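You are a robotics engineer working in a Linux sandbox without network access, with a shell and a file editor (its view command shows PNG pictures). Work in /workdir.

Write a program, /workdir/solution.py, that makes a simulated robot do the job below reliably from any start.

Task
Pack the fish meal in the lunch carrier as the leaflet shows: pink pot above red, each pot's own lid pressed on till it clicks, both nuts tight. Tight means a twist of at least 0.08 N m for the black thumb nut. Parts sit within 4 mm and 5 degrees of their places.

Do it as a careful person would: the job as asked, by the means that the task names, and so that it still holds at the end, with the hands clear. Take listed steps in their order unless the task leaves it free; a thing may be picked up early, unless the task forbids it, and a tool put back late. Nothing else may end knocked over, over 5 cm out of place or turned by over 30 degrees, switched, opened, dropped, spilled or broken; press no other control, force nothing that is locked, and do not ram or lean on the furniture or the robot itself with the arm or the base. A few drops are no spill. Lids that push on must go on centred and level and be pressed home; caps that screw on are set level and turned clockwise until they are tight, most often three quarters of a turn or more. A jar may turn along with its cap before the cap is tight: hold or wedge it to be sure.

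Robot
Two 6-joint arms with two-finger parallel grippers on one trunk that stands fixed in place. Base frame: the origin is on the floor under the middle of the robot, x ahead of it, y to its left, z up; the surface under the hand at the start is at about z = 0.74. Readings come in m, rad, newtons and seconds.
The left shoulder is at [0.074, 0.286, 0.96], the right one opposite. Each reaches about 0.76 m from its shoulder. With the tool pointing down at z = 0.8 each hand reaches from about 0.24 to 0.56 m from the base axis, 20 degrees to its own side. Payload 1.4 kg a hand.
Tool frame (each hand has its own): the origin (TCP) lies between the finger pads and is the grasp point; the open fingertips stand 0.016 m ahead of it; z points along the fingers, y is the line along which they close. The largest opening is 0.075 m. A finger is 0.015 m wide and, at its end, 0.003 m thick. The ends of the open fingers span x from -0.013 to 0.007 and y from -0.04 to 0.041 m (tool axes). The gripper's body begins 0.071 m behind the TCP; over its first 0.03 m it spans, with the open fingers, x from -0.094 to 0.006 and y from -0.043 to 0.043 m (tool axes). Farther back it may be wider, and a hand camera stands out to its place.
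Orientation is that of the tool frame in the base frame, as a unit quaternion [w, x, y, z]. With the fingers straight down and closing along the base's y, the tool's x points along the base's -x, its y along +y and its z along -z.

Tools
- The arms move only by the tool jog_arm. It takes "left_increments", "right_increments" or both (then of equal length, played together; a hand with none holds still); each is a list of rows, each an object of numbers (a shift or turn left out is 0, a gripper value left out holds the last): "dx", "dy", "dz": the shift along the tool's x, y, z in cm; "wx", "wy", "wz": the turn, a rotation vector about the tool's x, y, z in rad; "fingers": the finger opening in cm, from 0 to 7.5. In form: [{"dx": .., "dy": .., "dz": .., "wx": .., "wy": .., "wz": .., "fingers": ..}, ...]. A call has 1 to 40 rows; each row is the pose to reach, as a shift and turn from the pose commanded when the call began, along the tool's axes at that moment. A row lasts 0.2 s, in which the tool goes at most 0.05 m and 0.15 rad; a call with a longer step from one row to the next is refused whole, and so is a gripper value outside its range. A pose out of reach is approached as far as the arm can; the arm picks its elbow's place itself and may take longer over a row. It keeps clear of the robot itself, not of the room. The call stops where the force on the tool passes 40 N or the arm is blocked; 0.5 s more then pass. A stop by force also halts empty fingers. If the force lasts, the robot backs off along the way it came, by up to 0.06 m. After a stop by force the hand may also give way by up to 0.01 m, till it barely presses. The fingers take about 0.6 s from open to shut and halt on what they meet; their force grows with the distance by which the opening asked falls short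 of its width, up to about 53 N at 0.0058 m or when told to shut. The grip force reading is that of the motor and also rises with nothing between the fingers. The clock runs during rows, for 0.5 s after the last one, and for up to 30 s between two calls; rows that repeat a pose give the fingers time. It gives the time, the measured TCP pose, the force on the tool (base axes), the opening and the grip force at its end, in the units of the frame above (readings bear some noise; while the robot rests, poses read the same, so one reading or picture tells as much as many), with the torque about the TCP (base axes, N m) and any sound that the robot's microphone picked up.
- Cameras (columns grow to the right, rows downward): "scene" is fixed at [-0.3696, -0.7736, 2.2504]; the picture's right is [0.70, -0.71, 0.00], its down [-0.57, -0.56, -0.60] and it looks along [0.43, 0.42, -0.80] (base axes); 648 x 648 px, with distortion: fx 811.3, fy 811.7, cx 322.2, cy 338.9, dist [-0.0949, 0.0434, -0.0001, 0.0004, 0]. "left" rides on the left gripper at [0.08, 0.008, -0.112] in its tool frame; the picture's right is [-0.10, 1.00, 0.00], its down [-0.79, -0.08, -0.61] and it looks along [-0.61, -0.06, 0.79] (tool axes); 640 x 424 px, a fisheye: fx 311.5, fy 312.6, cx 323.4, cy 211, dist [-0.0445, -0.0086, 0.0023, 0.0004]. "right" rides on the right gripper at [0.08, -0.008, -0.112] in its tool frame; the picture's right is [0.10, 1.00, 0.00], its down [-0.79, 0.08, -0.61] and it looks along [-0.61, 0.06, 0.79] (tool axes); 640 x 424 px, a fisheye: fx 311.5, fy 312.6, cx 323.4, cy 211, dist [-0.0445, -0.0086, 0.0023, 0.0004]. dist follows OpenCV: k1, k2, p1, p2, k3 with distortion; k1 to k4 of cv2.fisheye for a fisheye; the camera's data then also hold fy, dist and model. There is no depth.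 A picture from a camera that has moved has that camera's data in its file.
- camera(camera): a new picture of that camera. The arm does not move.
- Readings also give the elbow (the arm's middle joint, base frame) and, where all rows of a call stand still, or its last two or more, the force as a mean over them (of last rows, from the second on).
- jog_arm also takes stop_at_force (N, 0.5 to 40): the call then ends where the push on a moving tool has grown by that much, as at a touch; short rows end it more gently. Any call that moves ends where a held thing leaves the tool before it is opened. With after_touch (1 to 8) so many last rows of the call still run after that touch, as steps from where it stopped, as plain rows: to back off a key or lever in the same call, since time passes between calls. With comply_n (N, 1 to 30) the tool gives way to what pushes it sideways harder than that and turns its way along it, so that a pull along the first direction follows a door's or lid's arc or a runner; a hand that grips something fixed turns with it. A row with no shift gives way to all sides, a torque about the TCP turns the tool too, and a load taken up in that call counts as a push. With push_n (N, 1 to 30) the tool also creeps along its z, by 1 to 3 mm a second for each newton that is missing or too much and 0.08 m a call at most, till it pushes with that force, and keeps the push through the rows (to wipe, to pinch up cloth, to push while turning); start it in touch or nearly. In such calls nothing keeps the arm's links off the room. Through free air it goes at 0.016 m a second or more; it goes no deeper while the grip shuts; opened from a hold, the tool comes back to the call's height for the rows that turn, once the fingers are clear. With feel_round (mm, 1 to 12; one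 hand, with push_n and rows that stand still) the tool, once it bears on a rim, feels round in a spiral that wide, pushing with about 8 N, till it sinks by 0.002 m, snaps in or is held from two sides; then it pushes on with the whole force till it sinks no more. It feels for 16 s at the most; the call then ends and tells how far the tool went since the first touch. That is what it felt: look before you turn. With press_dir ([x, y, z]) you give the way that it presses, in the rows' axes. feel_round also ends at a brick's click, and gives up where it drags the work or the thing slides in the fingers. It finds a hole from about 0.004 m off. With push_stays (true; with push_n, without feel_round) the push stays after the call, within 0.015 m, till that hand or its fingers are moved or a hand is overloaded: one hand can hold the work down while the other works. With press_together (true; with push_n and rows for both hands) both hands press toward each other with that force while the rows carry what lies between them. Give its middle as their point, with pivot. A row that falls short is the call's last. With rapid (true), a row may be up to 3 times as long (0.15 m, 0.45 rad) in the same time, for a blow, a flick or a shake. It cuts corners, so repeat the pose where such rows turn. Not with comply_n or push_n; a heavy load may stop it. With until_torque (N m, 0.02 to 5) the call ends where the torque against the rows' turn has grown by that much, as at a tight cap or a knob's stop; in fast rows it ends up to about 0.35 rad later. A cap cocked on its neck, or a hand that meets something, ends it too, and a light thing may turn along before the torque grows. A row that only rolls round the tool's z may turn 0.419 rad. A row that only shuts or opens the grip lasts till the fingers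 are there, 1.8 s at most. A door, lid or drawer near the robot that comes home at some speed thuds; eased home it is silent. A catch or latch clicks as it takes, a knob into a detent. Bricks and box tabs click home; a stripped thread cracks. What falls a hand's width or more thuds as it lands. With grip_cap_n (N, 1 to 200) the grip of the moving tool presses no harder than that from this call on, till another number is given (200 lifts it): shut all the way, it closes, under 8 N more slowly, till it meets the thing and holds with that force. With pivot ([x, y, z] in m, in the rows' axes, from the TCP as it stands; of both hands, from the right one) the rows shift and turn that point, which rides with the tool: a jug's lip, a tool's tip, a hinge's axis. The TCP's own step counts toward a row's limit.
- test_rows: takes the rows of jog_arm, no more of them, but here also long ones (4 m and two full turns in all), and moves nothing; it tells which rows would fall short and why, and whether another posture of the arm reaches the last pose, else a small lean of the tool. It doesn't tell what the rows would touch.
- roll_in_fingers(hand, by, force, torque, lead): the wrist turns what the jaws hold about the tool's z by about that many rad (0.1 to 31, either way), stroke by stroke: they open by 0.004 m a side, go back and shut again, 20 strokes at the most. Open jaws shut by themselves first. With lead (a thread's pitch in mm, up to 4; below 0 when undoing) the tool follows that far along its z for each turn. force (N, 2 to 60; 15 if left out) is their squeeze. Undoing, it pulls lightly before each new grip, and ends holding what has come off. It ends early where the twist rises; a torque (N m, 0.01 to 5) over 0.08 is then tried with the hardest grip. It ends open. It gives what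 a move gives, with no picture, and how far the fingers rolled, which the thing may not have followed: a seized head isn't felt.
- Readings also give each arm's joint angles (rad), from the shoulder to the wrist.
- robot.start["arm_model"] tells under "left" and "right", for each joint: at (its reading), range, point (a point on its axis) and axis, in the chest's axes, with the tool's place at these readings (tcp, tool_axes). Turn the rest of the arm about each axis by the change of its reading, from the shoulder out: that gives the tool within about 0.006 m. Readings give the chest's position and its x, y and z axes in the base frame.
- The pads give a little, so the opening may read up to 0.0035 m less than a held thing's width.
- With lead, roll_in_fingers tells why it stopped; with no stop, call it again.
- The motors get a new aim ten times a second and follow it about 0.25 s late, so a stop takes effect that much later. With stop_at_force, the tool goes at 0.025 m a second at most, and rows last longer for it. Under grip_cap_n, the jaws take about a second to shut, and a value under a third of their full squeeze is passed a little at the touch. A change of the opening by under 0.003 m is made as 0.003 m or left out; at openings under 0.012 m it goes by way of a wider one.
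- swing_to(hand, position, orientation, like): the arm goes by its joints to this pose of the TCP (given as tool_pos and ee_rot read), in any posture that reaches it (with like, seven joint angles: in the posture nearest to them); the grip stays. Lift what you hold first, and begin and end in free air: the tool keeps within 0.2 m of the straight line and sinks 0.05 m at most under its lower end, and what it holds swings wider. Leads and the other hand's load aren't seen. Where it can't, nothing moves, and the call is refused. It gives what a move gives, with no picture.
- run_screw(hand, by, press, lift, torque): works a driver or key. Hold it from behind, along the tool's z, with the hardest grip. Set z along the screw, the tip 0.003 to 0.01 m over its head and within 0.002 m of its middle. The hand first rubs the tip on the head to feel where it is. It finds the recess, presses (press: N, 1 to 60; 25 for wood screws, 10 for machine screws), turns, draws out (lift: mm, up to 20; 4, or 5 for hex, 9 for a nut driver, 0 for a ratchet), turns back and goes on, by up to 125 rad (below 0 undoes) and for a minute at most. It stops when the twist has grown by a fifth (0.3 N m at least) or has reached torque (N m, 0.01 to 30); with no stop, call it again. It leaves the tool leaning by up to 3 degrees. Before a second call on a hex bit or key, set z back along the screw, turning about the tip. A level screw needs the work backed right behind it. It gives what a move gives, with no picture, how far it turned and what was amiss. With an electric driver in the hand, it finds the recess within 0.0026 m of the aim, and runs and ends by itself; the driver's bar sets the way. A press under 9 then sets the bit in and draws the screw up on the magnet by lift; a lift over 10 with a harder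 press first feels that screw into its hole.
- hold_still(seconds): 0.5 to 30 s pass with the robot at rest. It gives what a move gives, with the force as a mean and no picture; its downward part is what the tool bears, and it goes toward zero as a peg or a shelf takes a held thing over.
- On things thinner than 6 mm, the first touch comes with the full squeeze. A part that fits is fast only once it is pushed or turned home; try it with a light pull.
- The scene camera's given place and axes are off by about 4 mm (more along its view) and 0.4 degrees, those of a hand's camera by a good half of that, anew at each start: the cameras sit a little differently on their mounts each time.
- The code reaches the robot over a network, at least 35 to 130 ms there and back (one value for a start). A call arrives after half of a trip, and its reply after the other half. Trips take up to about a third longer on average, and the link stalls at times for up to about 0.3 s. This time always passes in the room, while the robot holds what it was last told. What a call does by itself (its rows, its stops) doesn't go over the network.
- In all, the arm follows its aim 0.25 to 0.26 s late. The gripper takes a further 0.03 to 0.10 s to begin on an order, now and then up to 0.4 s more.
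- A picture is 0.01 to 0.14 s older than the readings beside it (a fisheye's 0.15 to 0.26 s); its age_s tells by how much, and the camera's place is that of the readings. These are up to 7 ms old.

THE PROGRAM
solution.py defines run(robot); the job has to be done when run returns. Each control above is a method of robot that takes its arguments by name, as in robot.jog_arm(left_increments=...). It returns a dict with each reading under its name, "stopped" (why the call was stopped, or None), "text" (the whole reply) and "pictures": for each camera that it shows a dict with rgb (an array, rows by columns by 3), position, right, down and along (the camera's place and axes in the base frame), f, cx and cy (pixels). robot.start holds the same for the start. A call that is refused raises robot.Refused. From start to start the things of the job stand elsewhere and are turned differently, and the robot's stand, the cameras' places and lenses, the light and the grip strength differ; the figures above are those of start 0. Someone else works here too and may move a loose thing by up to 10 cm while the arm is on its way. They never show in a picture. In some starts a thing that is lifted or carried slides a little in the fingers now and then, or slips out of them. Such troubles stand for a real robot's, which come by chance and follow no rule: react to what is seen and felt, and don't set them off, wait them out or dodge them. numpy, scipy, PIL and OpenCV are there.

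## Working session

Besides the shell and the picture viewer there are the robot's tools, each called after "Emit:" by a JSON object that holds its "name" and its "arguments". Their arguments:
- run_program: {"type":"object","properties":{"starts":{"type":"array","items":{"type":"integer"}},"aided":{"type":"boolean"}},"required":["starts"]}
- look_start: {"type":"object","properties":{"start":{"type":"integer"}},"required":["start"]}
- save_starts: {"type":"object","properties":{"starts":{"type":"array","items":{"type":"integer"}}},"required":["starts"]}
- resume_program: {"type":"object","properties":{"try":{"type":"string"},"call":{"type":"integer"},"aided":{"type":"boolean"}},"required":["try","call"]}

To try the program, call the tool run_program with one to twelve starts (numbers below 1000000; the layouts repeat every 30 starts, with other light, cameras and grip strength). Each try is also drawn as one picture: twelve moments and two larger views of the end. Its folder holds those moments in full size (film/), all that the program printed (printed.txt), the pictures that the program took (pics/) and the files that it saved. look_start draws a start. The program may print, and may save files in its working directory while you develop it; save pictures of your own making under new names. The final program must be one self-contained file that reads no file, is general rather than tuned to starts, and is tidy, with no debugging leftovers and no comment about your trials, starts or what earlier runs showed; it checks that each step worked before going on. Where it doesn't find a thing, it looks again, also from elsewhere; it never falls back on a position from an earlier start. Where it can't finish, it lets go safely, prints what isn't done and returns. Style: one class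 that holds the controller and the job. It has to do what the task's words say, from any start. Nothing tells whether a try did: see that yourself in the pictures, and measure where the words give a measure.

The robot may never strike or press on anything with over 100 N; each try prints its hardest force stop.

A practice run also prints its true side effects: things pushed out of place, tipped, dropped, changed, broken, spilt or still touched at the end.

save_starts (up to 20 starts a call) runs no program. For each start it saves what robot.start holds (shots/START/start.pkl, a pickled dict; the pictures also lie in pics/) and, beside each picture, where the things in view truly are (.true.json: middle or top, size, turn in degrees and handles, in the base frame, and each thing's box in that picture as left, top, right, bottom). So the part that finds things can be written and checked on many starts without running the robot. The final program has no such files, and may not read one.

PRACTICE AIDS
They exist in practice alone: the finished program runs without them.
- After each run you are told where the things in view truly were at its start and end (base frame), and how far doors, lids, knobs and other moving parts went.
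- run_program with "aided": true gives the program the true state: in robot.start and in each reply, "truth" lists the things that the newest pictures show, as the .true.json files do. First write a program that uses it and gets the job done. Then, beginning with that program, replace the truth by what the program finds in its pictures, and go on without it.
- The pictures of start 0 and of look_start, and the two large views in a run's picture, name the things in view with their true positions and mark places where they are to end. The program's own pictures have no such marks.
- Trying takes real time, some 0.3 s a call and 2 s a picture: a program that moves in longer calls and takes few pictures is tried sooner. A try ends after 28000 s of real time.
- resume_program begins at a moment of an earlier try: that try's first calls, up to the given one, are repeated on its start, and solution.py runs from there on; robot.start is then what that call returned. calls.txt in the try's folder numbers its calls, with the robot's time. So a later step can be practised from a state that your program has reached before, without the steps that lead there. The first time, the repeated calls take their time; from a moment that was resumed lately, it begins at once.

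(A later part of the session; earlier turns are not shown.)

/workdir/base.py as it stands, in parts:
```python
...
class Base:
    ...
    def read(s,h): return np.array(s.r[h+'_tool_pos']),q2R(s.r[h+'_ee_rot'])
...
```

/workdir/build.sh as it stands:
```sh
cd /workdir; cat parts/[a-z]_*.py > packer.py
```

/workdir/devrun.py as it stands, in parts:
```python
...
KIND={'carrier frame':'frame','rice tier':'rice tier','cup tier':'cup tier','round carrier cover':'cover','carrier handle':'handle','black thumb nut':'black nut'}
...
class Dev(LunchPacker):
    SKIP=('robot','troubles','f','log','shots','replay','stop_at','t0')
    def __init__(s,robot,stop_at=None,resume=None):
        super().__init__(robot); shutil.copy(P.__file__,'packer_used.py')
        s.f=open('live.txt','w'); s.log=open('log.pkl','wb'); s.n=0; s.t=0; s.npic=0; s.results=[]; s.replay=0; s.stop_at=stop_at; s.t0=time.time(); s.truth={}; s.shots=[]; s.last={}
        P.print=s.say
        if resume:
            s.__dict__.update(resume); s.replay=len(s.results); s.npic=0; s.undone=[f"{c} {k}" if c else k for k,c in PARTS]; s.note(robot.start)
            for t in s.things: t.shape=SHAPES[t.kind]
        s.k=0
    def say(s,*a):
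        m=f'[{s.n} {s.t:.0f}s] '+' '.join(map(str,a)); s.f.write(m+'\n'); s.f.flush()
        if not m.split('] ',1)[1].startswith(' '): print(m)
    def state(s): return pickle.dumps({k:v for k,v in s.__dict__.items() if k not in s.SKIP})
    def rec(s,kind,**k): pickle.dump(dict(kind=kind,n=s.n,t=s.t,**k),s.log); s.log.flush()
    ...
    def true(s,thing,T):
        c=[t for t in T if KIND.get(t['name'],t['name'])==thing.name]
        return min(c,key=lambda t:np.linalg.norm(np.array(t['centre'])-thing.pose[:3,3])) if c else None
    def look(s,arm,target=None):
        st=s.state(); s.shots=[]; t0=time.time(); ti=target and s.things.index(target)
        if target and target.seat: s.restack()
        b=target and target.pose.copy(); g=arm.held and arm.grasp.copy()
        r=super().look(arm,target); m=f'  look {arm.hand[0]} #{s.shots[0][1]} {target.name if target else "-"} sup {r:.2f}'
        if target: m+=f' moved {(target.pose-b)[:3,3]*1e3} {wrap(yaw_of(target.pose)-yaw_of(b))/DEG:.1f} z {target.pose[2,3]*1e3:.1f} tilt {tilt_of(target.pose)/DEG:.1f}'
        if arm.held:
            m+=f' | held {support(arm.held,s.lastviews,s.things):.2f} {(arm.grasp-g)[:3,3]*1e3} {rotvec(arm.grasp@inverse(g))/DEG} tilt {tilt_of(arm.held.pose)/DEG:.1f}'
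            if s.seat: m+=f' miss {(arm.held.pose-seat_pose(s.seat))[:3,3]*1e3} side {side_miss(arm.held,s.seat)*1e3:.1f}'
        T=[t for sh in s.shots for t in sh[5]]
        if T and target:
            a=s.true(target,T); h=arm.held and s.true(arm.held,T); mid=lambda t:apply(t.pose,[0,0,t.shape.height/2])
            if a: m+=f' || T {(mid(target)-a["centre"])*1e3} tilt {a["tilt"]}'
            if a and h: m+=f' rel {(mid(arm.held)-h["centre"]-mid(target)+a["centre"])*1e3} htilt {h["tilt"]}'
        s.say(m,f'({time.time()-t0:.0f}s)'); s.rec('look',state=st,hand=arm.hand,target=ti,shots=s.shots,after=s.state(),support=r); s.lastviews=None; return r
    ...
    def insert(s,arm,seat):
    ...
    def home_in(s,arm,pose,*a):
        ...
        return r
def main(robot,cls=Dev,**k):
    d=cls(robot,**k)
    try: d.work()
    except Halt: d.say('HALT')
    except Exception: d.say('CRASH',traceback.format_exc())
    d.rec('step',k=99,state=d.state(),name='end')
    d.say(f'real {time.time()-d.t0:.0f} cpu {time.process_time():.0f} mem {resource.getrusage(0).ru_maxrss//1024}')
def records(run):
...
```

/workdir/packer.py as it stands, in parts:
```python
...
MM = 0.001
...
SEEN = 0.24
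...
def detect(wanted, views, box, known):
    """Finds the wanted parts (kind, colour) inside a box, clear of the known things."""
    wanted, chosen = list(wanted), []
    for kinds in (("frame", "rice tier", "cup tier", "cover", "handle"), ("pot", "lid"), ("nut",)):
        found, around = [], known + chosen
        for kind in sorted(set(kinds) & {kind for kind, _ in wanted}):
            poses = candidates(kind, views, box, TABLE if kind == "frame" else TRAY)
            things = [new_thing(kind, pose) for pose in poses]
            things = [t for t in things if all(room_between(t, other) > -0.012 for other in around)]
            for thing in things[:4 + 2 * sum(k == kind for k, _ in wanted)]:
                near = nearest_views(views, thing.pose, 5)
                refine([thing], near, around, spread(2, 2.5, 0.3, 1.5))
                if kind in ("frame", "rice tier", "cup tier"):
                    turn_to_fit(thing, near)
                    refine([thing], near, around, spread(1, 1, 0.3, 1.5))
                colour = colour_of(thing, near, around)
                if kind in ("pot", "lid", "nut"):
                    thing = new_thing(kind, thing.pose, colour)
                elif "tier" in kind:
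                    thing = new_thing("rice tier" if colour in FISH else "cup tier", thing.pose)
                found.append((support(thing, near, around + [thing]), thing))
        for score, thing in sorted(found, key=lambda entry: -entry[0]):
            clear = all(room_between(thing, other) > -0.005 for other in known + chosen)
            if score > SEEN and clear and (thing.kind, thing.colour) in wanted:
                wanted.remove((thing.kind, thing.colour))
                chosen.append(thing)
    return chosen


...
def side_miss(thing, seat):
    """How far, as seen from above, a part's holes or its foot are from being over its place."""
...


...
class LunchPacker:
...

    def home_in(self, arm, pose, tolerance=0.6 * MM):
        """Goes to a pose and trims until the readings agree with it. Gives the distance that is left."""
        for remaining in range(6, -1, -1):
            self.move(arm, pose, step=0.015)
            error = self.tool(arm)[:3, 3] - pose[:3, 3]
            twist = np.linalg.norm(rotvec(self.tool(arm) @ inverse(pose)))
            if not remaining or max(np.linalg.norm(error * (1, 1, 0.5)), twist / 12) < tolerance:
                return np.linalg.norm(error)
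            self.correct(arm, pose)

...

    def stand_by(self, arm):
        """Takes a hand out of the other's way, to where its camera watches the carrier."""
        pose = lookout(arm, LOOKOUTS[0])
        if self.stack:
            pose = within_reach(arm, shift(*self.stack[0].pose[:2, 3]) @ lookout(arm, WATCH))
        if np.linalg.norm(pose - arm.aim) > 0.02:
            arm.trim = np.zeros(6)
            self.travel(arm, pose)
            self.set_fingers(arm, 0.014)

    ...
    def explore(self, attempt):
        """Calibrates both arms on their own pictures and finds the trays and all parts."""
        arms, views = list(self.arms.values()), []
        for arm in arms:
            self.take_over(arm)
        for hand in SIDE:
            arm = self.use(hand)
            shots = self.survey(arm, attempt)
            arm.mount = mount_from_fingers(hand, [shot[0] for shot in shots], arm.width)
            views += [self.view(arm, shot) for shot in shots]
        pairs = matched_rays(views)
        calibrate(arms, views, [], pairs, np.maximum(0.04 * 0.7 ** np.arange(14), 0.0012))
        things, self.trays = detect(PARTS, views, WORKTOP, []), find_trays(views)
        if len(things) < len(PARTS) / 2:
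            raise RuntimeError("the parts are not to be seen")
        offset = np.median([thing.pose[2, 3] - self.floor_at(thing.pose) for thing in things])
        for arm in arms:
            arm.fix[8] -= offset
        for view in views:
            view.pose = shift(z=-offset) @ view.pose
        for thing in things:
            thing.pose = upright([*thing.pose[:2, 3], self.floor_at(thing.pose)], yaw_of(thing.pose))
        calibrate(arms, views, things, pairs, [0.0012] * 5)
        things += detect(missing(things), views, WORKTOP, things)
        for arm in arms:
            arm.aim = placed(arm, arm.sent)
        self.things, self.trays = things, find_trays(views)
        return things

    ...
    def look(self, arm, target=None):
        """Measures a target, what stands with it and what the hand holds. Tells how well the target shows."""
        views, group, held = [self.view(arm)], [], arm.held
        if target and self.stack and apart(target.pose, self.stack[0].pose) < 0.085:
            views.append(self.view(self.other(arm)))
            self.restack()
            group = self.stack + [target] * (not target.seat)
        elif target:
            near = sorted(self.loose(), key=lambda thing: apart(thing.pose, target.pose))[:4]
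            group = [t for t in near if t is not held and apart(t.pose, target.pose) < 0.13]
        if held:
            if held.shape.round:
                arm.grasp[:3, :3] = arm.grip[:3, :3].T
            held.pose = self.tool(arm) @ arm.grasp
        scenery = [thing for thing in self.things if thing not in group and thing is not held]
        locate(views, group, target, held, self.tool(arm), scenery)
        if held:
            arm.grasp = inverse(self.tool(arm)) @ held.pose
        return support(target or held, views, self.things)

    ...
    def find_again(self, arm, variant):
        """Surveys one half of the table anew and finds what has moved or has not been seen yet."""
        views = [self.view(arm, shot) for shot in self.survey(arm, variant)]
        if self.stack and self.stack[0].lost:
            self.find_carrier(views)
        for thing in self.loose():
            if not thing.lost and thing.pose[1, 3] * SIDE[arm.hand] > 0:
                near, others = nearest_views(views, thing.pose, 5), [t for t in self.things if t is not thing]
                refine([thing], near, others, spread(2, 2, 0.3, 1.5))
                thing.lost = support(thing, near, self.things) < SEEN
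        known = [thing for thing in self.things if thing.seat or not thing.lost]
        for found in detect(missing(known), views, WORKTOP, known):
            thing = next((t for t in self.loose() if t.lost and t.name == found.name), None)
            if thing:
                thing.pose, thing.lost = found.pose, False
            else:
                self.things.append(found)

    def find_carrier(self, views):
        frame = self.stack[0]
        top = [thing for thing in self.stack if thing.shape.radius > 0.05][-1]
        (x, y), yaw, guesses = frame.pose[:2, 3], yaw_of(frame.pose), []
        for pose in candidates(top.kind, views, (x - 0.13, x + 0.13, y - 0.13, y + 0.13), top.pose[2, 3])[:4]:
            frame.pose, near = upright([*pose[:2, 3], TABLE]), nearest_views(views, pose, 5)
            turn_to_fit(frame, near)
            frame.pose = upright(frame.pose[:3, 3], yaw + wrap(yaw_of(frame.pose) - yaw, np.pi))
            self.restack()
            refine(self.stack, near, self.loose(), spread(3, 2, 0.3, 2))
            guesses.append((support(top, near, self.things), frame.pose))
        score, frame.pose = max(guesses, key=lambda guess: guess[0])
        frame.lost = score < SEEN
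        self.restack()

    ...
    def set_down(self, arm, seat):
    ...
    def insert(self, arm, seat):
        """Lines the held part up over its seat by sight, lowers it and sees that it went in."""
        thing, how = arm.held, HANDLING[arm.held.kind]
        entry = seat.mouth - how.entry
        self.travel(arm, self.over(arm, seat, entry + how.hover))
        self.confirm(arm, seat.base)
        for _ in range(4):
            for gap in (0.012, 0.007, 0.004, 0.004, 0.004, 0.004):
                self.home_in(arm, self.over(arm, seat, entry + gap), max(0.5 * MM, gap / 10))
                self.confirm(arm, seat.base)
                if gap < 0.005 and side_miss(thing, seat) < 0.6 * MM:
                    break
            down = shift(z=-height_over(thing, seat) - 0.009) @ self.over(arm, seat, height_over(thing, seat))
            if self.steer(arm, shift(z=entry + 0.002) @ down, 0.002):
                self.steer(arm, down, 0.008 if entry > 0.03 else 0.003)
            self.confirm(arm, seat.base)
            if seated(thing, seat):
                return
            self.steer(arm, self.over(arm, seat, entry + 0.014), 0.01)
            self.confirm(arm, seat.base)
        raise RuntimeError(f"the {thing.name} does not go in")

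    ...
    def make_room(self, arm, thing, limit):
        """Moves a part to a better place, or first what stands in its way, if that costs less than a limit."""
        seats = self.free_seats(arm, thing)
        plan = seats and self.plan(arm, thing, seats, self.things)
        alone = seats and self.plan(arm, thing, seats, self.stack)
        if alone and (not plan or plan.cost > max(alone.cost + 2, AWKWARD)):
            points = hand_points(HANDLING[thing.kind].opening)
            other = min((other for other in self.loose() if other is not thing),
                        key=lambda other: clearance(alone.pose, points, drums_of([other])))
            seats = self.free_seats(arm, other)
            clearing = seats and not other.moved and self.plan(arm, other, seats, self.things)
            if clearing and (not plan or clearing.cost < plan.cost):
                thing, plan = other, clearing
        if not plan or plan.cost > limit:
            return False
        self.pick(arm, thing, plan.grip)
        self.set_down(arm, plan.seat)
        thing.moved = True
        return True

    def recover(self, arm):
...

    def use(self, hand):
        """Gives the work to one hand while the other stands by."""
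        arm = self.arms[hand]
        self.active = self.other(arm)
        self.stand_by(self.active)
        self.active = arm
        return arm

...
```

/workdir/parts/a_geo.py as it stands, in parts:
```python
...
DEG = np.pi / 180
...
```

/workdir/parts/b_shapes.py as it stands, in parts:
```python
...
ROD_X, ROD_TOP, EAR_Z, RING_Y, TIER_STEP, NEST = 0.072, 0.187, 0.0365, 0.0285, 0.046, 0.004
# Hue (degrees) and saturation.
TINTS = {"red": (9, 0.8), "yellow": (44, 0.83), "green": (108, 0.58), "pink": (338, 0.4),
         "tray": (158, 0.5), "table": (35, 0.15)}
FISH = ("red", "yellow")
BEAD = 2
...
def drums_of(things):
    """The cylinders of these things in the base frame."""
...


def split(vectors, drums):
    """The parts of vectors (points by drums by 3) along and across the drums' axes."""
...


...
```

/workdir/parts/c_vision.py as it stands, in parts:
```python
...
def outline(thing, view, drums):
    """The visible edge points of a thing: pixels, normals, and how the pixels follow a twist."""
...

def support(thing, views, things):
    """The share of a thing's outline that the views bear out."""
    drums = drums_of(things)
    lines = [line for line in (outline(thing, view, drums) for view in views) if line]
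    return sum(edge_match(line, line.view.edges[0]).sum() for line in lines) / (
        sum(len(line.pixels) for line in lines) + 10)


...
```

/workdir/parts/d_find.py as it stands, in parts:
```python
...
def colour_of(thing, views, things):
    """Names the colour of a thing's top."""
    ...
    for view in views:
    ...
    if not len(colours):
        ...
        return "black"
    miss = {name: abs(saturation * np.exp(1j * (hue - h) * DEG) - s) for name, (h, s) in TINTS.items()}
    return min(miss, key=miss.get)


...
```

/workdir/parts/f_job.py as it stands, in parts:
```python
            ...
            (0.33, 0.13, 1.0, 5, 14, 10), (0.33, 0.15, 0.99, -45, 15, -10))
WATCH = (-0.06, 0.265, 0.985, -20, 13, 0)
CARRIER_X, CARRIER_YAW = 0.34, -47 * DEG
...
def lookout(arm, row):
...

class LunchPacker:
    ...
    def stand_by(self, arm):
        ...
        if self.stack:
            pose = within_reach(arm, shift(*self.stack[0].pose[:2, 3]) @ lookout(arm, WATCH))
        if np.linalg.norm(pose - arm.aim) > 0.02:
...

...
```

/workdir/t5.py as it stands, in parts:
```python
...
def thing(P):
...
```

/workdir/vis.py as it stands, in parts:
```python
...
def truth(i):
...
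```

```bash
cd /workdir; cat > ed.py <<'E'
def sub(f,a,b):
    f={'a':'parts/a_geo.py','b':'parts/b_shapes.py','c':'parts/c_vision.py','d':'parts/d_find.py','e':'parts/e_reach.py','f':'parts/f_job.py'}.get(f,f)
    s=open(f).read(); assert s.count(a)==1,(f,s.count(a),a); open(f,'w').write(s.replace(a,b))
E
python3 - <<'E'
from ed import *
sub('b','''# Hue (degrees) and saturation.
TINTS = {"red": (9, 0.8), "yellow": (44, 0.83), "green": (108, 0.58), "pink": (338, 0.4),
         "tray": (158, 0.5), "table": (35, 0.15)}
''','''# Name, hue (degrees) and saturation; a pot's filling looks a little different from its lid.
TINTS = (("red", 2, 0.76), ("red", 16, 0.8), ("yellow", 44, 0.83), ("green", 127, 0.6), ("green", 92, 0.57),
         ("pink", 334, 0.5), ("pink", 338, 0.3), ("tray", 153, 0.32), ("table", 38, 0.19))
''')
sub('d','''    miss = {name: abs(saturation * np.exp(1j * (hue - h) * DEG) - s) for name, (h, s) in TINTS.items()}
    return min(miss, key=miss.get)
''','''    return min((abs(saturation * np.exp(1j * (hue - h) * DEG) - s), name) for name, h, s in TINTS)[1]
''')
sub('f','WATCH = (-0.06, 0.265, 0.985, -20, 13, 0)','WATCH = {"left": (-0.06, 0.265, 0.985, -20, 13, 0), "right": (0.1, 0.21, 0.95, -62, 20, 0)}')
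sub('f','lookout(arm, WATCH))','lookout(arm, WATCH[arm.hand]))')
E
sh build.sh; cat t26.py; (OMP_NUM_THREADS=1 python3 mock.py 0 1 2 3 4 5 6 7 8 9 > tmp/o1 2>&1 &  OMP_NUM_THREADS=1 python3 mock.py 10 11 12 13 14 15 16 17 18 19 > tmp/o2 2>&1; wait); cat tmp/o1 tmp/o2
```

```text
"""predicted precision for observer poses"""
from rp import *
from scipy.spatial import cKDTree
def info(line):
    counts=np.bincount(line.curve); w=.5/.35**2/np.sqrt(1+counts[line.curve]/5)
    rows=np.c_[np.einsum("ni,nij->nj",line.normals,line.motion),np.eye(len(counts))[line.curve]]
    M=rows.T@(rows*w[:,None])+np.diag([0]*6+[1/.3**2]*len(counts)); g=M[:6,6:]/np.diag(M)[6:]; return M[:6,:6]-g@M[6:,:6]
for run,k in (('019_start0',33),('019_start3',33),('019_start0',55)):
  o=Off(run,k).go(); v,w0=o.views; f=o.stack[0]; h=o.arm.held; ob=o.other(o.arm); pic,q,hands=o.shoot(ob); print(run,(inverse(upright(f.pose[:3,3]))@o.tool(o.arm))[:3,3])
  for W in (WATCH,(.106,.194,.975,-62,10,0),(.106,.22,.975,-62,10,0),(.13,.21,.975,-70,10,0),(.08,.21,.975,-55,10,0),(.10,.21,1.0,-62,5,0),(.10,.21,.95,-62,20,0),(.10,.21,.975,-50,10,15),(.10,.21,.975,-50,10,-15)):
    T=shift(*f.pose[:2,3])@lookout(ob,W); w=new_view(pic,T@ob.mount,[(T,.014),(o.tool(o.arm),o.arm.width)])
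    fit=new_fit([v,w],o.stack+[h],[block(spread(3,2,.4,2),*o.stack),block(spread(3,2.5,.6,.6),*o.stack,w),block(spread(3,3,2,2),h)])
    M=np.diag(fit.spread**-2)
    for l in outlines(fit,[v,w]): B=relative(fit,l.thing,l.view); M+=B.T@info(l)@B
    C=np.linalg.inv(M); out=[]
    for x in (-.072,.072):
        p=apply(f.pose,[x,0,.187]); J=np.c_[np.eye(3),-skew(p)]@relative(fit,h,f); out.append(np.sqrt(np.diag(J@C@J.T))*1e3)
    d=min(cKDTree(apply(shift(z=z)@o.tool(o.arm),hand_points(.004))).query(apply(T,hand_points(.014)))[0].min() for z in(-.14,-.07,0,.05))
    print('  ',W,'sd',*out,'hands %.0f slack %.2f xmax %.2f'%(d*1e3,slack(ob,T),apply(T,hand_points(.014))[:,0].max()))
start 0
  strokes [0.29 0.05] left 18 [-17. -77.] room 10 slack 0.51
  strokes [ 0.39 -0.05] left 24 [-17. -77.] room 9 slack 0.42
   travel left None room 18 at 17/19 slack 0.38 other 0.17 [ 0.38 -0.05  0.97]
   travel left None room 20 at 0/21 slack 0.21 other 0.17 [0.32 0.32 0.98]
The lunch carrier is packed.
  calls 1335 sim 1907 looks 202 cpu 15
start 1
   travel right None room 20 at 0/9 slack 0.04 other 0.33 [ 0.32 -0.32  0.98]
  black nut   right [ 0.31 -0.29]  cost 4.2 pitch  15 hd   -4 ->  103  room 7 11 slack 0.50 0.39 0.6s
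  strokes [0.29 0.05] left 18 [-17. -77.] room 10 slack 0.51
  strokes [ 0.39 -0.05] left 24 [-17. -77.] room 9 slack 0.42
   travel left None room 18 at 17/19 slack 0.38 other 0.17 [ 0.38 -0.05  0.97]
   travel left None room 20 at 0/21 slack 0.21 other 0.17 [0.32 0.32 0.98]
The lunch carrier is packed.
  calls 1365 sim 1948 looks 208 cpu 16
start 2
  strokes [0.29 0.05] left 18 [-17. -77.] room 10 slack 0.51
  black nut   right [ 0.63 -0.4 ]  cost 4.0 pitch  27 hd   18 ->   93  room 7 12 slack 0.52 0.53 0.5s
  strokes [ 0.39 -0.05] left 24 [-17. -77.] room 9 slack 0.42
   travel left None room 18 at 17/19 slack 0.38 other 0.17 [ 0.38 -0.05  0.97]
   travel left None room 20 at 0/21 slack 0.21 other 0.17 [0.32 0.32 0.98]
The lunch carrier is packed.
  calls 1382 sim 1962 looks 214 cpu 17
start 3
  strokes [ 0.39 -0.05] left 24 [-17. -77.] room 9 slack 0.42
   travel left None room 18 at 17/19 slack 0.38 other 0.17 [ 0.38 -0.05  0.97]
   travel left None room 20 at 0/19 slack 0.38 other 0.17 [0.28 0.26 0.98]
  strokes [0.29 0.05] left 18 [-17. -77.] room 10 slack 0.51
The lunch carrier is packed.
  calls 1396 sim 1986 looks 214 cpu 20
start 4
  strokes [0.29 0.05] left 18 [-17. -77.] room 10 slack 0.51
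  strokes [ 0.39 -0.05] left 24 [-17. -77.] room 9 slack 0.42
   travel left None room 18 at 17/19 slack 0.38 other 0.17 [ 0.38 -0.05  0.97]
   travel left None room 20 at 0/21 slack 0.21 other 0.17 [0.32 0.32 0.98]
The lunch carrier is packed.
  calls 1396 sim 1986 looks 214 cpu 19
start 5
  black nut   right [ 0.22 -0.28]  cost 4.6 pitch  21 hd  -87 ->  113  room 6 10 slack 0.30 0.45 1.0s
  black nut   right [ 0.22 -0.28] FETCH cost 3.8 pitch  15 hd  -87 ->   13  room 6 18 slack 0.28 0.60 2.0s
  black nut   right [ 0.22 -0.28] FETCH cost 3.8 pitch  15 hd  -87 ->   13  room 6 18 slack 0.28 0.60 1.7s
  strokes [0.29 0.05] left 18 [-17. -77.] room 10 slack 0.51
  strokes [ 0.39 -0.05] left 24 [-17. -77.] room 9 slack 0.42
   travel left None room 18 at 17/19 slack 0.38 other 0.17 [ 0.38 -0.05  0.97]
   travel left None room 20 at 0/21 slack 0.21 other 0.17 [0.32 0.32 0.98]
The lunch carrier is packed.
  calls 1342 sim 1919 looks 202 cpu 20
start 6
  black nut   right [ 0.39 -0.28]  cost 4.4 pitch  21 hd   70 ->  113  room 7 13 slack 0.84 0.43 1.1s
  strokes [0.29 0.05] left 18 [-17. -77.] room 10 slack 0.51
  strokes [ 0.39 -0.05] left 24 [-17. -77.] room 9 slack 0.42
   travel left None room 18 at 17/19 slack 0.38 other 0.17 [ 0.38 -0.05  0.97]
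   travel left None room 20 at 0/21 slack 0.21 other 0.17 [0.32 0.32 0.98]
The lunch carrier is packed.
  calls 1369 sim 1956 looks 208 cpu 17
start 7
  black nut   right [ 0.38 -0.45]  cost 3.3 pitch  27 hd  -95 ->   93  room 10 12 slack 0.74 0.53 1.1s
  strokes [ 0.39 -0.05] left 24 [-17. -77.] room 9 slack 0.42
   travel left None room 18 at 17/19 slack 0.38 other 0.17 [ 0.38 -0.05  0.97]
   travel left None room 20 at 0/19 slack 0.38 other 0.17 [0.28 0.26 0.98]
  strokes [0.29 0.05] left 18 [-17. -77.] room 10 slack 0.51
The lunch carrier is packed.
  calls 1364 sim 1952 looks 208 cpu 18
start 8
   travel right None room 20 at 0/9 slack 0.04 other 0.32 [ 0.32 -0.32  0.98]
  strokes [ 0.39 -0.05] left 24 [-17. -77.] room 9 slack 0.42
   travel left None room 18 at 17/19 slack 0.38 other 0.17 [ 0.38 -0.05  0.97]
   travel left None room 20 at 0/19 slack 0.38 other 0.17 [0.28 0.26 0.98]
  strokes [0.29 0.05] left 18 [-17. -77.] room 10 slack 0.51
The lunch carrier is packed.
  calls 1388 sim 1970 looks 214 cpu 18
start 9
  black nut   right [ 0.21 -0.15]  cost 9.3 pitch  27 hd  110 ->  113  room 2 11 slack 0.36 0.42 0.5s
  black nut   right [ 0.21 -0.15] FETCH cost 5.0 pitch   9 hd    0 ->   30  room 5 20 slack 0.46 0.92 1.3s
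  black nut   right [ 0.21 -0.15] FETCH cost 5.0 pitch   9 hd    0 ->   30  room 5 20 slack 0.46 0.92 1.4s
  strokes [0.29 0.12] left 24 [ -8. -83.] room 9 slack 0.54
  black nut   right [ 0.54 -0.14]  cost 3.2 pitch  33 hd    5 ->   93  room 9 13 slack 1.28 0.63 0.7s
  strokes [0.39 0.02] left 18 [-11. -86.] room 9 slack 0.32
   travel left None room 18 at 18/20 slack 0.36 other 0.17 [0.39 0.02 0.97]
   travel left None room 20 at 0/18 slack 0.21 other 0.17 [0.32 0.32 0.98]
The lunch carrier is packed.
  calls 1321 sim 1872 looks 200 cpu 17
start 10
   travel right None room 20 at 0/15 slack 0.05 other 0.37 [ 0.32 -0.32  0.98]
  strokes [ 0.39 -0.04] left 18 [-16. -76.] room 11 slack 0.25
   travel left None room 18 at 17/19 slack 0.24 other 0.17 [ 0.39 -0.04  0.97]
   travel left None room 20 at 0/19 slack 0.23 other 0.17 [0.28 0.28 0.98]
  strokes [0.29 0.06] left 18 [-16. -76.] room 10 slack 0.52
The lunch carrier is packed.
  calls 1360 sim 1938 looks 208 cpu 15
start 11
  black nut   right [ 0.27 -0.48]  cost 3.3 pitch  15 hd  -75 ->  -17  room 7 11 slack 0.67 0.47 1.2s
  strokes [ 0.39 -0.11] right 6 [ 15. -75.] room 4 slack 0.15
  strokes [ 0.29 -0.01] left 24 [ -8. -83.] room 9 slack 0.51
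The lunch carrier is packed.
  calls 1229 sim 1803 looks 191 cpu 16
start 12
  black nut   right [ 0.2  -0.25]  cost 5.6 pitch  -9 hd    3 ->  -57  room 13 11 slack 0.50 0.23 0.4s
  black nut   right [ 0.26 -0.37]  cost 3.7 pitch -15 hd  -10 ->  173  room 13 12 slack 0.85 0.23 1.0s
  strokes [0.29 0.05] left 18 [-17. -77.] room 10 slack 0.51
  strokes [ 0.39 -0.05] left 24 [-17. -77.] room 9 slack 0.42
   travel left None room 18 at 17/19 slack 0.38 other 0.17 [ 0.38 -0.05  0.97]
   travel left None room 20 at 0/21 slack 0.21 other 0.17 [0.32 0.32 0.98]
The lunch carrier is packed.
  calls 1365 sim 1937 looks 208 cpu 17
start 13
  strokes [0.29 0.05] left 18 [-17. -77.] room 10 slack 0.51
  strokes [ 0.39 -0.05] left 24 [-17. -77.] room 9 slack 0.42
   travel left None room 18 at 17/19 slack 0.38 other 0.17 [ 0.38 -0.05  0.97]
   travel left None room 20 at 0/21 slack 0.21 other 0.17 [0.32 0.32 0.98]
The lunch carrier is packed.
  calls 1345 sim 1915 looks 202 cpu 16
start 14
  black nut   right [ 0.26 -0.5 ]  cost 3.8 pitch  33 hd  -89 ->   -7  room 9 13 slack 0.47 0.48 1.1s
  strokes [0.29 0.05] left 18 [-17. -77.] room 10 slack 0.51
  strokes [ 0.39 -0.05] left 24 [-17. -77.] room 9 slack 0.42
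   travel left None room 18 at 17/19 slack 0.38 other 0.17 [ 0.38 -0.05  0.97]
   travel left None room 20 at 0/21 slack 0.21 other 0.17 [0.32 0.32 0.98]
The lunch carrier is packed.
  calls 1346 sim 1937 looks 202 cpu 15
start 15
  black nut   right [ 0.3  -0.35]  cost 4.3 pitch  27 hd  -98 ->   93  room 8 12 slack 0.38 0.53 1.1s
  strokes [ 0.39 -0.04] left 18 [-16. -76.] room 11 slack 0.25
   travel left None room 18 at 17/19 slack 0.24 other 0.17 [ 0.39 -0.04  0.97]
   travel left None room 20 at 0/19 slack 0.23 other 0.17 [0.28 0.27 0.98]
  strokes [0.29 0.06] left 18 [-16. -76.] room 10 slack 0.52
The lunch carrier is packed.
  calls 1345 sim 1927 looks 202 cpu 15
start 16
   travel right None room 20 at 0/15 slack 0.21 other 0.17 [ 0.44 -0.21  0.95]
   travel left None room 20 at 0/30 slack 0.35 other 0.17 [0.48 0.47 0.85]
  black nut   right [ 0.25 -0.39]  cost 3.2 pitch  21 hd  -78 ->  113  room 9 13 slack 0.36 0.43 1.2s
  strokes [0.29 0.05] left 18 [-17. -77.] room 10 slack 0.51
  black nut   right [ 0.3  -0.39]  cost 3.7 pitch  27 hd  -92 ->   93  room 9 12 slack 0.59 0.53 1.1s
  strokes [ 0.39 -0.05] left 24 [-17. -77.] room 9 slack 0.42
   travel left None room 18 at 17/19 slack 0.38 other 0.17 [ 0.38 -0.05  0.97]
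   travel left None room 20 at 0/21 slack 0.21 other 0.17 [0.32 0.32 0.98]
The lunch carrier is packed.
  calls 1348 sim 1932 looks 202 cpu 17
start 17
  strokes [ 0.39 -0.05] left 24 [-17. -77.] room 9 slack 0.42
   travel left None room 18 at 17/19 slack 0.38 other 0.17 [ 0.38 -0.05  0.97]
   travel left None room 20 at 0/19 slack 0.38 other 0.17 [0.28 0.26 0.98]
  strokes [0.29 0.05] left 18 [-17. -77.] room 10 slack 0.51
The lunch carrier is packed.
  calls 1388 sim 1955 looks 214 cpu 20
start 18
  black nut   right [ 0.26 -0.25]  cost 6.9 pitch  21 hd  102 ->   93  room 5 10 slack 0.40 0.40 1.1s
  strokes [0.39 0.02] left 18 [-11. -86.] room 9 slack 0.32
   travel left None room 18 at 19/20 slack 0.36 other 0.17 [0.39 0.02 0.97]
   travel left None room 20 at 0/20 slack 0.36 other 0.17 [0.28 0.33 0.98]
  strokes [0.29 0.12] left 24 [ -8. -83.] room 9 slack 0.54
The lunch carrier is packed.
  calls 1321 sim 1880 looks 200 cpu 18
start 19
  strokes [ 0.39 -0.05] left 24 [-17. -77.] room 9 slack 0.42
   travel left None room 18 at 17/19 slack 0.38 other 0.17 [ 0.38 -0.05  0.97]
   travel left None room 20 at 0/19 slack 0.38 other 0.17 [0.28 0.27 0.98]
  strokes [0.29 0.05] left 18 [-17. -77.] room 10 slack 0.51
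The lunch carrier is packed.
  calls 1371 sim 1953 looks 208 cpu 17
```

```bash
cd /workdir; python3 - <<'E'
from ed import *
sub('f','WATCH = {"left": (-0.06, 0.265, 0.985, -20, 13, 0), "right": (0.1, 0.21, 0.95, -62, 20, 0)}',
 '# Where the idle hand watches from, measured from the carrier; the second place shows a tier\'s far ear.\nWATCH, CLOSE_WATCH = (-0.06, 0.265, 0.985, -20, 13, 0), (0.1, 0.21, 0.95, -62, 20, 0)')
sub('f','def stand_by(self, arm):','def stand_by(self, arm, watch=WATCH):')
sub('f','lookout(arm, WATCH[arm.hand]))','lookout(arm, watch))')
sub('f','def use(self, hand):','def use(self, hand, watch=WATCH):')
sub('f','self.stand_by(self.active)','self.stand_by(self.active, watch)')
sub('f','''        arm = self.use(hand)
        plan = self.plan(arm, thing, [seat]''','''        arm = self.use(hand, CLOSE_WATCH if "tier" in kind else WATCH)
        plan = self.plan(arm, thing, [seat]''')
sub('f','''        self.set_down(arm, plan.seat)
        return None
''','''        self.set_down(arm, plan.seat)
        self.stand_by(arm)
        return None
''')
sub('c','''def support(thing, views, things):
    """The share of a thing's outline that the views bear out."""
    drums = drums_of(things)
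    lines = [line for line in (outline(thing, view, drums) for view in views) if line]
''','''def support(group, views, things):
    """The share of some things' outlines that the views bear out."""
    drums = drums_of(things)
    lines = [line for line in (outline(thing, view, drums) for thing in group for view in views) if line]
''')
sub('d','support(thing, near, around + [thing])','support([thing], near, around + [thing])')
sub('f','return support(target or held, views, self.things)','return support(group if target and target.seat else [target or held], views, self.things)')
sub('f','support(thing, near, self.things) < SEEN','support([thing], near, self.things) < SEEN')
sub('f','support(top, near, self.things)','support(self.stack, near, self.things)')
sub('f','def home_in(self, arm, pose, tolerance=0.6 * MM):','def home_in(self, arm, pose, tolerance=0.8 * MM):')
sub('f','max(0.5 * MM, gap / 10))','max(0.8 * MM, gap / 8))')
sub('f','side_miss(thing, seat) < 0.6 * MM','side_miss(thing, seat) < 0.9 * MM')
sub('devrun.py',"support(arm.held,s.lastviews,s.things)","support([arm.held],s.lastviews,s.things)")
sub('devrun.py',"""        c=[t for t in T if KIND.get(t['name'],t['name'])==thing.name]""","""        c=[t for t in T if KIND.get(t['name'],t['name']).replace('dip ','') in(thing.name,thing.kind)]""")
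sub('devrun.py',"def main(robot,cls=Dev,**k):\n","""def auto(robot,runs):
    for run in runs:
        last=None
        for r in records(run):
            if r['kind']=='call': last=r
            if r['kind']=='step' and last and abs(last['t']-robot.start['t'])<.3 and np.linalg.norm(np.subtract(last['reply']['right_tool_pos']+last['reply']['left_tool_pos'],list(robot.start['right_tool_pos'])+list(robot.start['left_tool_pos'])))<.002:
                print('resume',run,r['k'],r['name']); return pickle.loads(r['state'])
    raise SystemExit('no checkpoint at t=%s'%robot.start['t'])
def steps(run): print(run,[(r['k'],r['n'],round(r['t']),r['name']) for r in records(run) if r['kind']=='step'])
def main(robot,cls=Dev,**k):
""")
sub('devrun.py',"""        if not m.split('] ',1)[1].startswith(' '): print(m)
""","""        if not m.split('] ',1)[1].startswith((' ','STEP')): print(m)
        if 'Trying again' in m:
            s.fails+=1
            if s.fails>=s.maxfails: raise Halt
    fails=0; maxfails=3
""")
sub('devrun.py',"SKIP=('robot',","SKIP=('fails','robot',")
E
sh build.sh; python3 -c "
import devrun
for i in (0,3,9,12): devrun.steps('019_start%d'%i)
r=[r for r in devrun.records('019_start0') if r['kind']=='call'][5]; print(r['reply'])
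import vis; print([t['name'] for t in vis.truth(0)])
"; sed -n 420,426p runs/019_start0/calls.txt | cut -c1-200
```

```text
019_start0 [(1, 0, 0, 'explore '), (2, 42, 79, 'stand_frame '), (3, 92, 160, 'fit_part rice tier'), (4, 198, 257, 'fit_part cup tier'), (5, 269, 325, 'fit_part pot yellow'), (6, 361, 441, 'fit_part pot red'), (7, 423, 504, 'fit_part lid red'), (99, 874, 1115, 'end')]
019_start3 [(1, 0, 0, 'explore '), (2, 42, 80, 'stand_frame '), (3, 84, 152, 'fit_part rice tier'), (4, 516, 506, 'fit_part cup tier'), (5, 610, 593, 'fit_part pot yellow'), (6, 669, 656, 'fit_part pot red'), (7, 747, 735, 'fit_part lid red'), (99, 1183, 1344, 'end')]
019_start9 [(1, 0, 0, 'explore '), (2, 42, 77, 'stand_frame '), (3, 87, 148, 'fit_part rice tier'), (4, 906, 778, 'fit_part cup tier'), (5, 983, 846, 'fit_part pot yellow'), (6, 1083, 965, 'fit_part pot red'), (7, 1138, 1019, 'fit_part lid red'), (99, 1556, 1571, 'end')]
019_start12 [(1, 0, 0, 'explore '), (2, 42, 74, 'stand_frame '), (3, 89, 147, 'fit_part rice tier'), (4, 173, 218, 'fit_part cup tier'), (5, 252, 283, 'fit_part pot yellow'), (6, 314, 341, 'fit_part pot red'), (7, 385, 404, 'fit_part lid red'), (99, 801, 921, 'end')]
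{'stopped': None, 't': 10.7, 'left_tool_pos': [0.3191, 0.3201, 0.9786], 'left_ee_rot': [-0.003, 0.0, 1.0, 0.0], 'left_ft_force': [0.7, 0.4, 0.1], 'left_mean force': [0.46, -0.26, -0.06], 'left_ft_torque': [0.06, 0.0, -0.03], 'left_gripper_width': 0.0752, 'left_grasp_force': 0.0, 'left_joint angles': [-0.066, 0.124, 0.0, 1.7, 1.323, 1.571, -0.066], 'left_elbow': [0.113, 0.3029, 1.2219], 'right_tool_pos': [0.3208, -0.3198, 0.9784], 'right_ee_rot': [-0.001, 0.0, 1.0, 0.001], 'right_ft_force': [-0.4, -0.3, 0.6], 'right_mean force': [-0.02, -0.05, 0.11], 'right_ft_torque': [0.0, -0.02, 0.01], 'right_gripper_width': 0.0136, 'right_grasp_force': 0.0, 'right_joint angles': [-0.066, 0.127, 0.0, 1.695, 1.321, 1.569, -0.066], 'right_elbow': [0.1141, -0.3039, 1.222], "left joints allow a turn about the tool's z of": [2.094, -2.269], 'chest position': [-0.0001, -0.0002, 0.96], 'chest axes': [[1.0, 0.0, 0.0], [0.0, 1.0, 0.0], [0.0, 0.0, 1.0]]}
['carrier frame', 'rice tier', 'cup tier', 'cup tier', 'red dip pot', 'yellow dip pot', 'pink dip pot', 'green dip pot', 'round carrier cover', 'carrier handle', 'red dip lid', 'yellow dip lid', 'pink dip lid', 'green dip lid', 'black thumb nut', 'black thumb nut']
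420 502.9 s jog_arm
421 503.8 s jog_arm
422 503.9 s camera
423 504.1 s camera
424 506.2 s test_rows
425 510.9 s jog_arm
426 512.1 s jog_arm
```

```bash
cd /workdir; cat > solution.py <<'E'
import sys; sys.path.insert(0,'/workdir')
import devrun
def run(robot): devrun.main(robot,stop_at=11,resume=devrun.auto(robot,['019_start0','019_start12']))
E
rm -f tmp/stop
```

```text
(no output)
```

Emit:
{"name": "resume_program", "arguments": {"try": "019_start12", "call": 385, "aided": true}}

```text
start 12: the program ran to its end; ended at 554 s after 180 calls; force stops 0; side effects: none; picture: runs/020_start12/film.png
truly, at the start (base frame, m): carrier frame middle [0.463, -0.008, 0.833], turned 177.0 degrees; rice tier middle [0.472, 0.404, 0.769], turned -49.0 degrees; cup tier middle [0.462, 0.263, 0.769], turned -49.0 degrees; cup tier middle [0.313, 0.416, 0.769], turned -49.0 degrees; red dip pot middle [0.507, -0.303, 0.76], turned -90.0 degrees; yellow dip pot middle [0.606, -0.275, 0.756], turned -162.0 degrees; pink dip pot middle [0.462, -0.37, 0.76], turned -90.0 degrees; green dip pot middle [0.462, -0.237, 0.76], turned -90.0 degrees; round carrier cover middle [0.303, 0.274, 0.754], turned -94.0 degrees; carrier handle middle [0.277, -0.23, 0.765], turned -90.0 degrees; red dip lid middle [0.367, -0.237, 0.749], turned -90.0 degrees; yellow dip lid middle [0.367, -0.37, 0.749], turned -90.0 degrees; pink dip lid middle [0.412, -0.17, 0.749], turned -90.0 degrees; green dip lid middle [0.412, -0.303, 0.749], turned -90.0 degrees; black thumb nut middle [0.196, -0.247, 0.747], turned -157.0 degrees; black thumb nut middle [0.257, -0.37, 0.751], turned -90.0 degrees
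truly, at the end (base frame, m): carrier frame middle [0.353, 0.0, 0.833], turned 131.0 degrees; rice tier middle [0.353, -0.001, 0.773], turned -49.0 degrees; cup tier middle [0.462, 0.263, 0.769], turned -49.0 degrees; cup tier middle [0.352, -0.001, 0.819], turned -49.0 degrees; red dip pot middle [0.331, -0.02, 0.814], turned -30.0 degrees; yellow dip pot middle [0.374, 0.019, 0.814], turned -121.0 degrees; pink dip pot middle [0.462, -0.37, 0.76], turned -90.0 degrees; green dip pot middle [0.462, -0.237, 0.76], turned -90.0 degrees; round carrier cover middle [0.303, 0.274, 0.754], turned -94.0 degrees; carrier handle middle [0.277, -0.23, 0.765], turned -90.0 degrees; red dip lid middle [0.331, -0.02, 0.828], turned -60.0 degrees; yellow dip lid middle [0.374, 0.019, 0.828], turned 11.0 degrees; pink dip lid middle [0.412, -0.17, 0.749], turned -90.0 degrees; green dip lid middle [0.412, -0.303, 0.749], turned -90.0 degrees; black thumb nut middle [0.196, -0.247, 0.747], turned -157.0 degrees; black thumb nut middle [0.257, -0.37, 0.751], turned -90.0 degrees
resume 019_start12 7 fit_part lid red
[565 554s] HALT
[565 554s] real 372 cpu 21 mem 165
```

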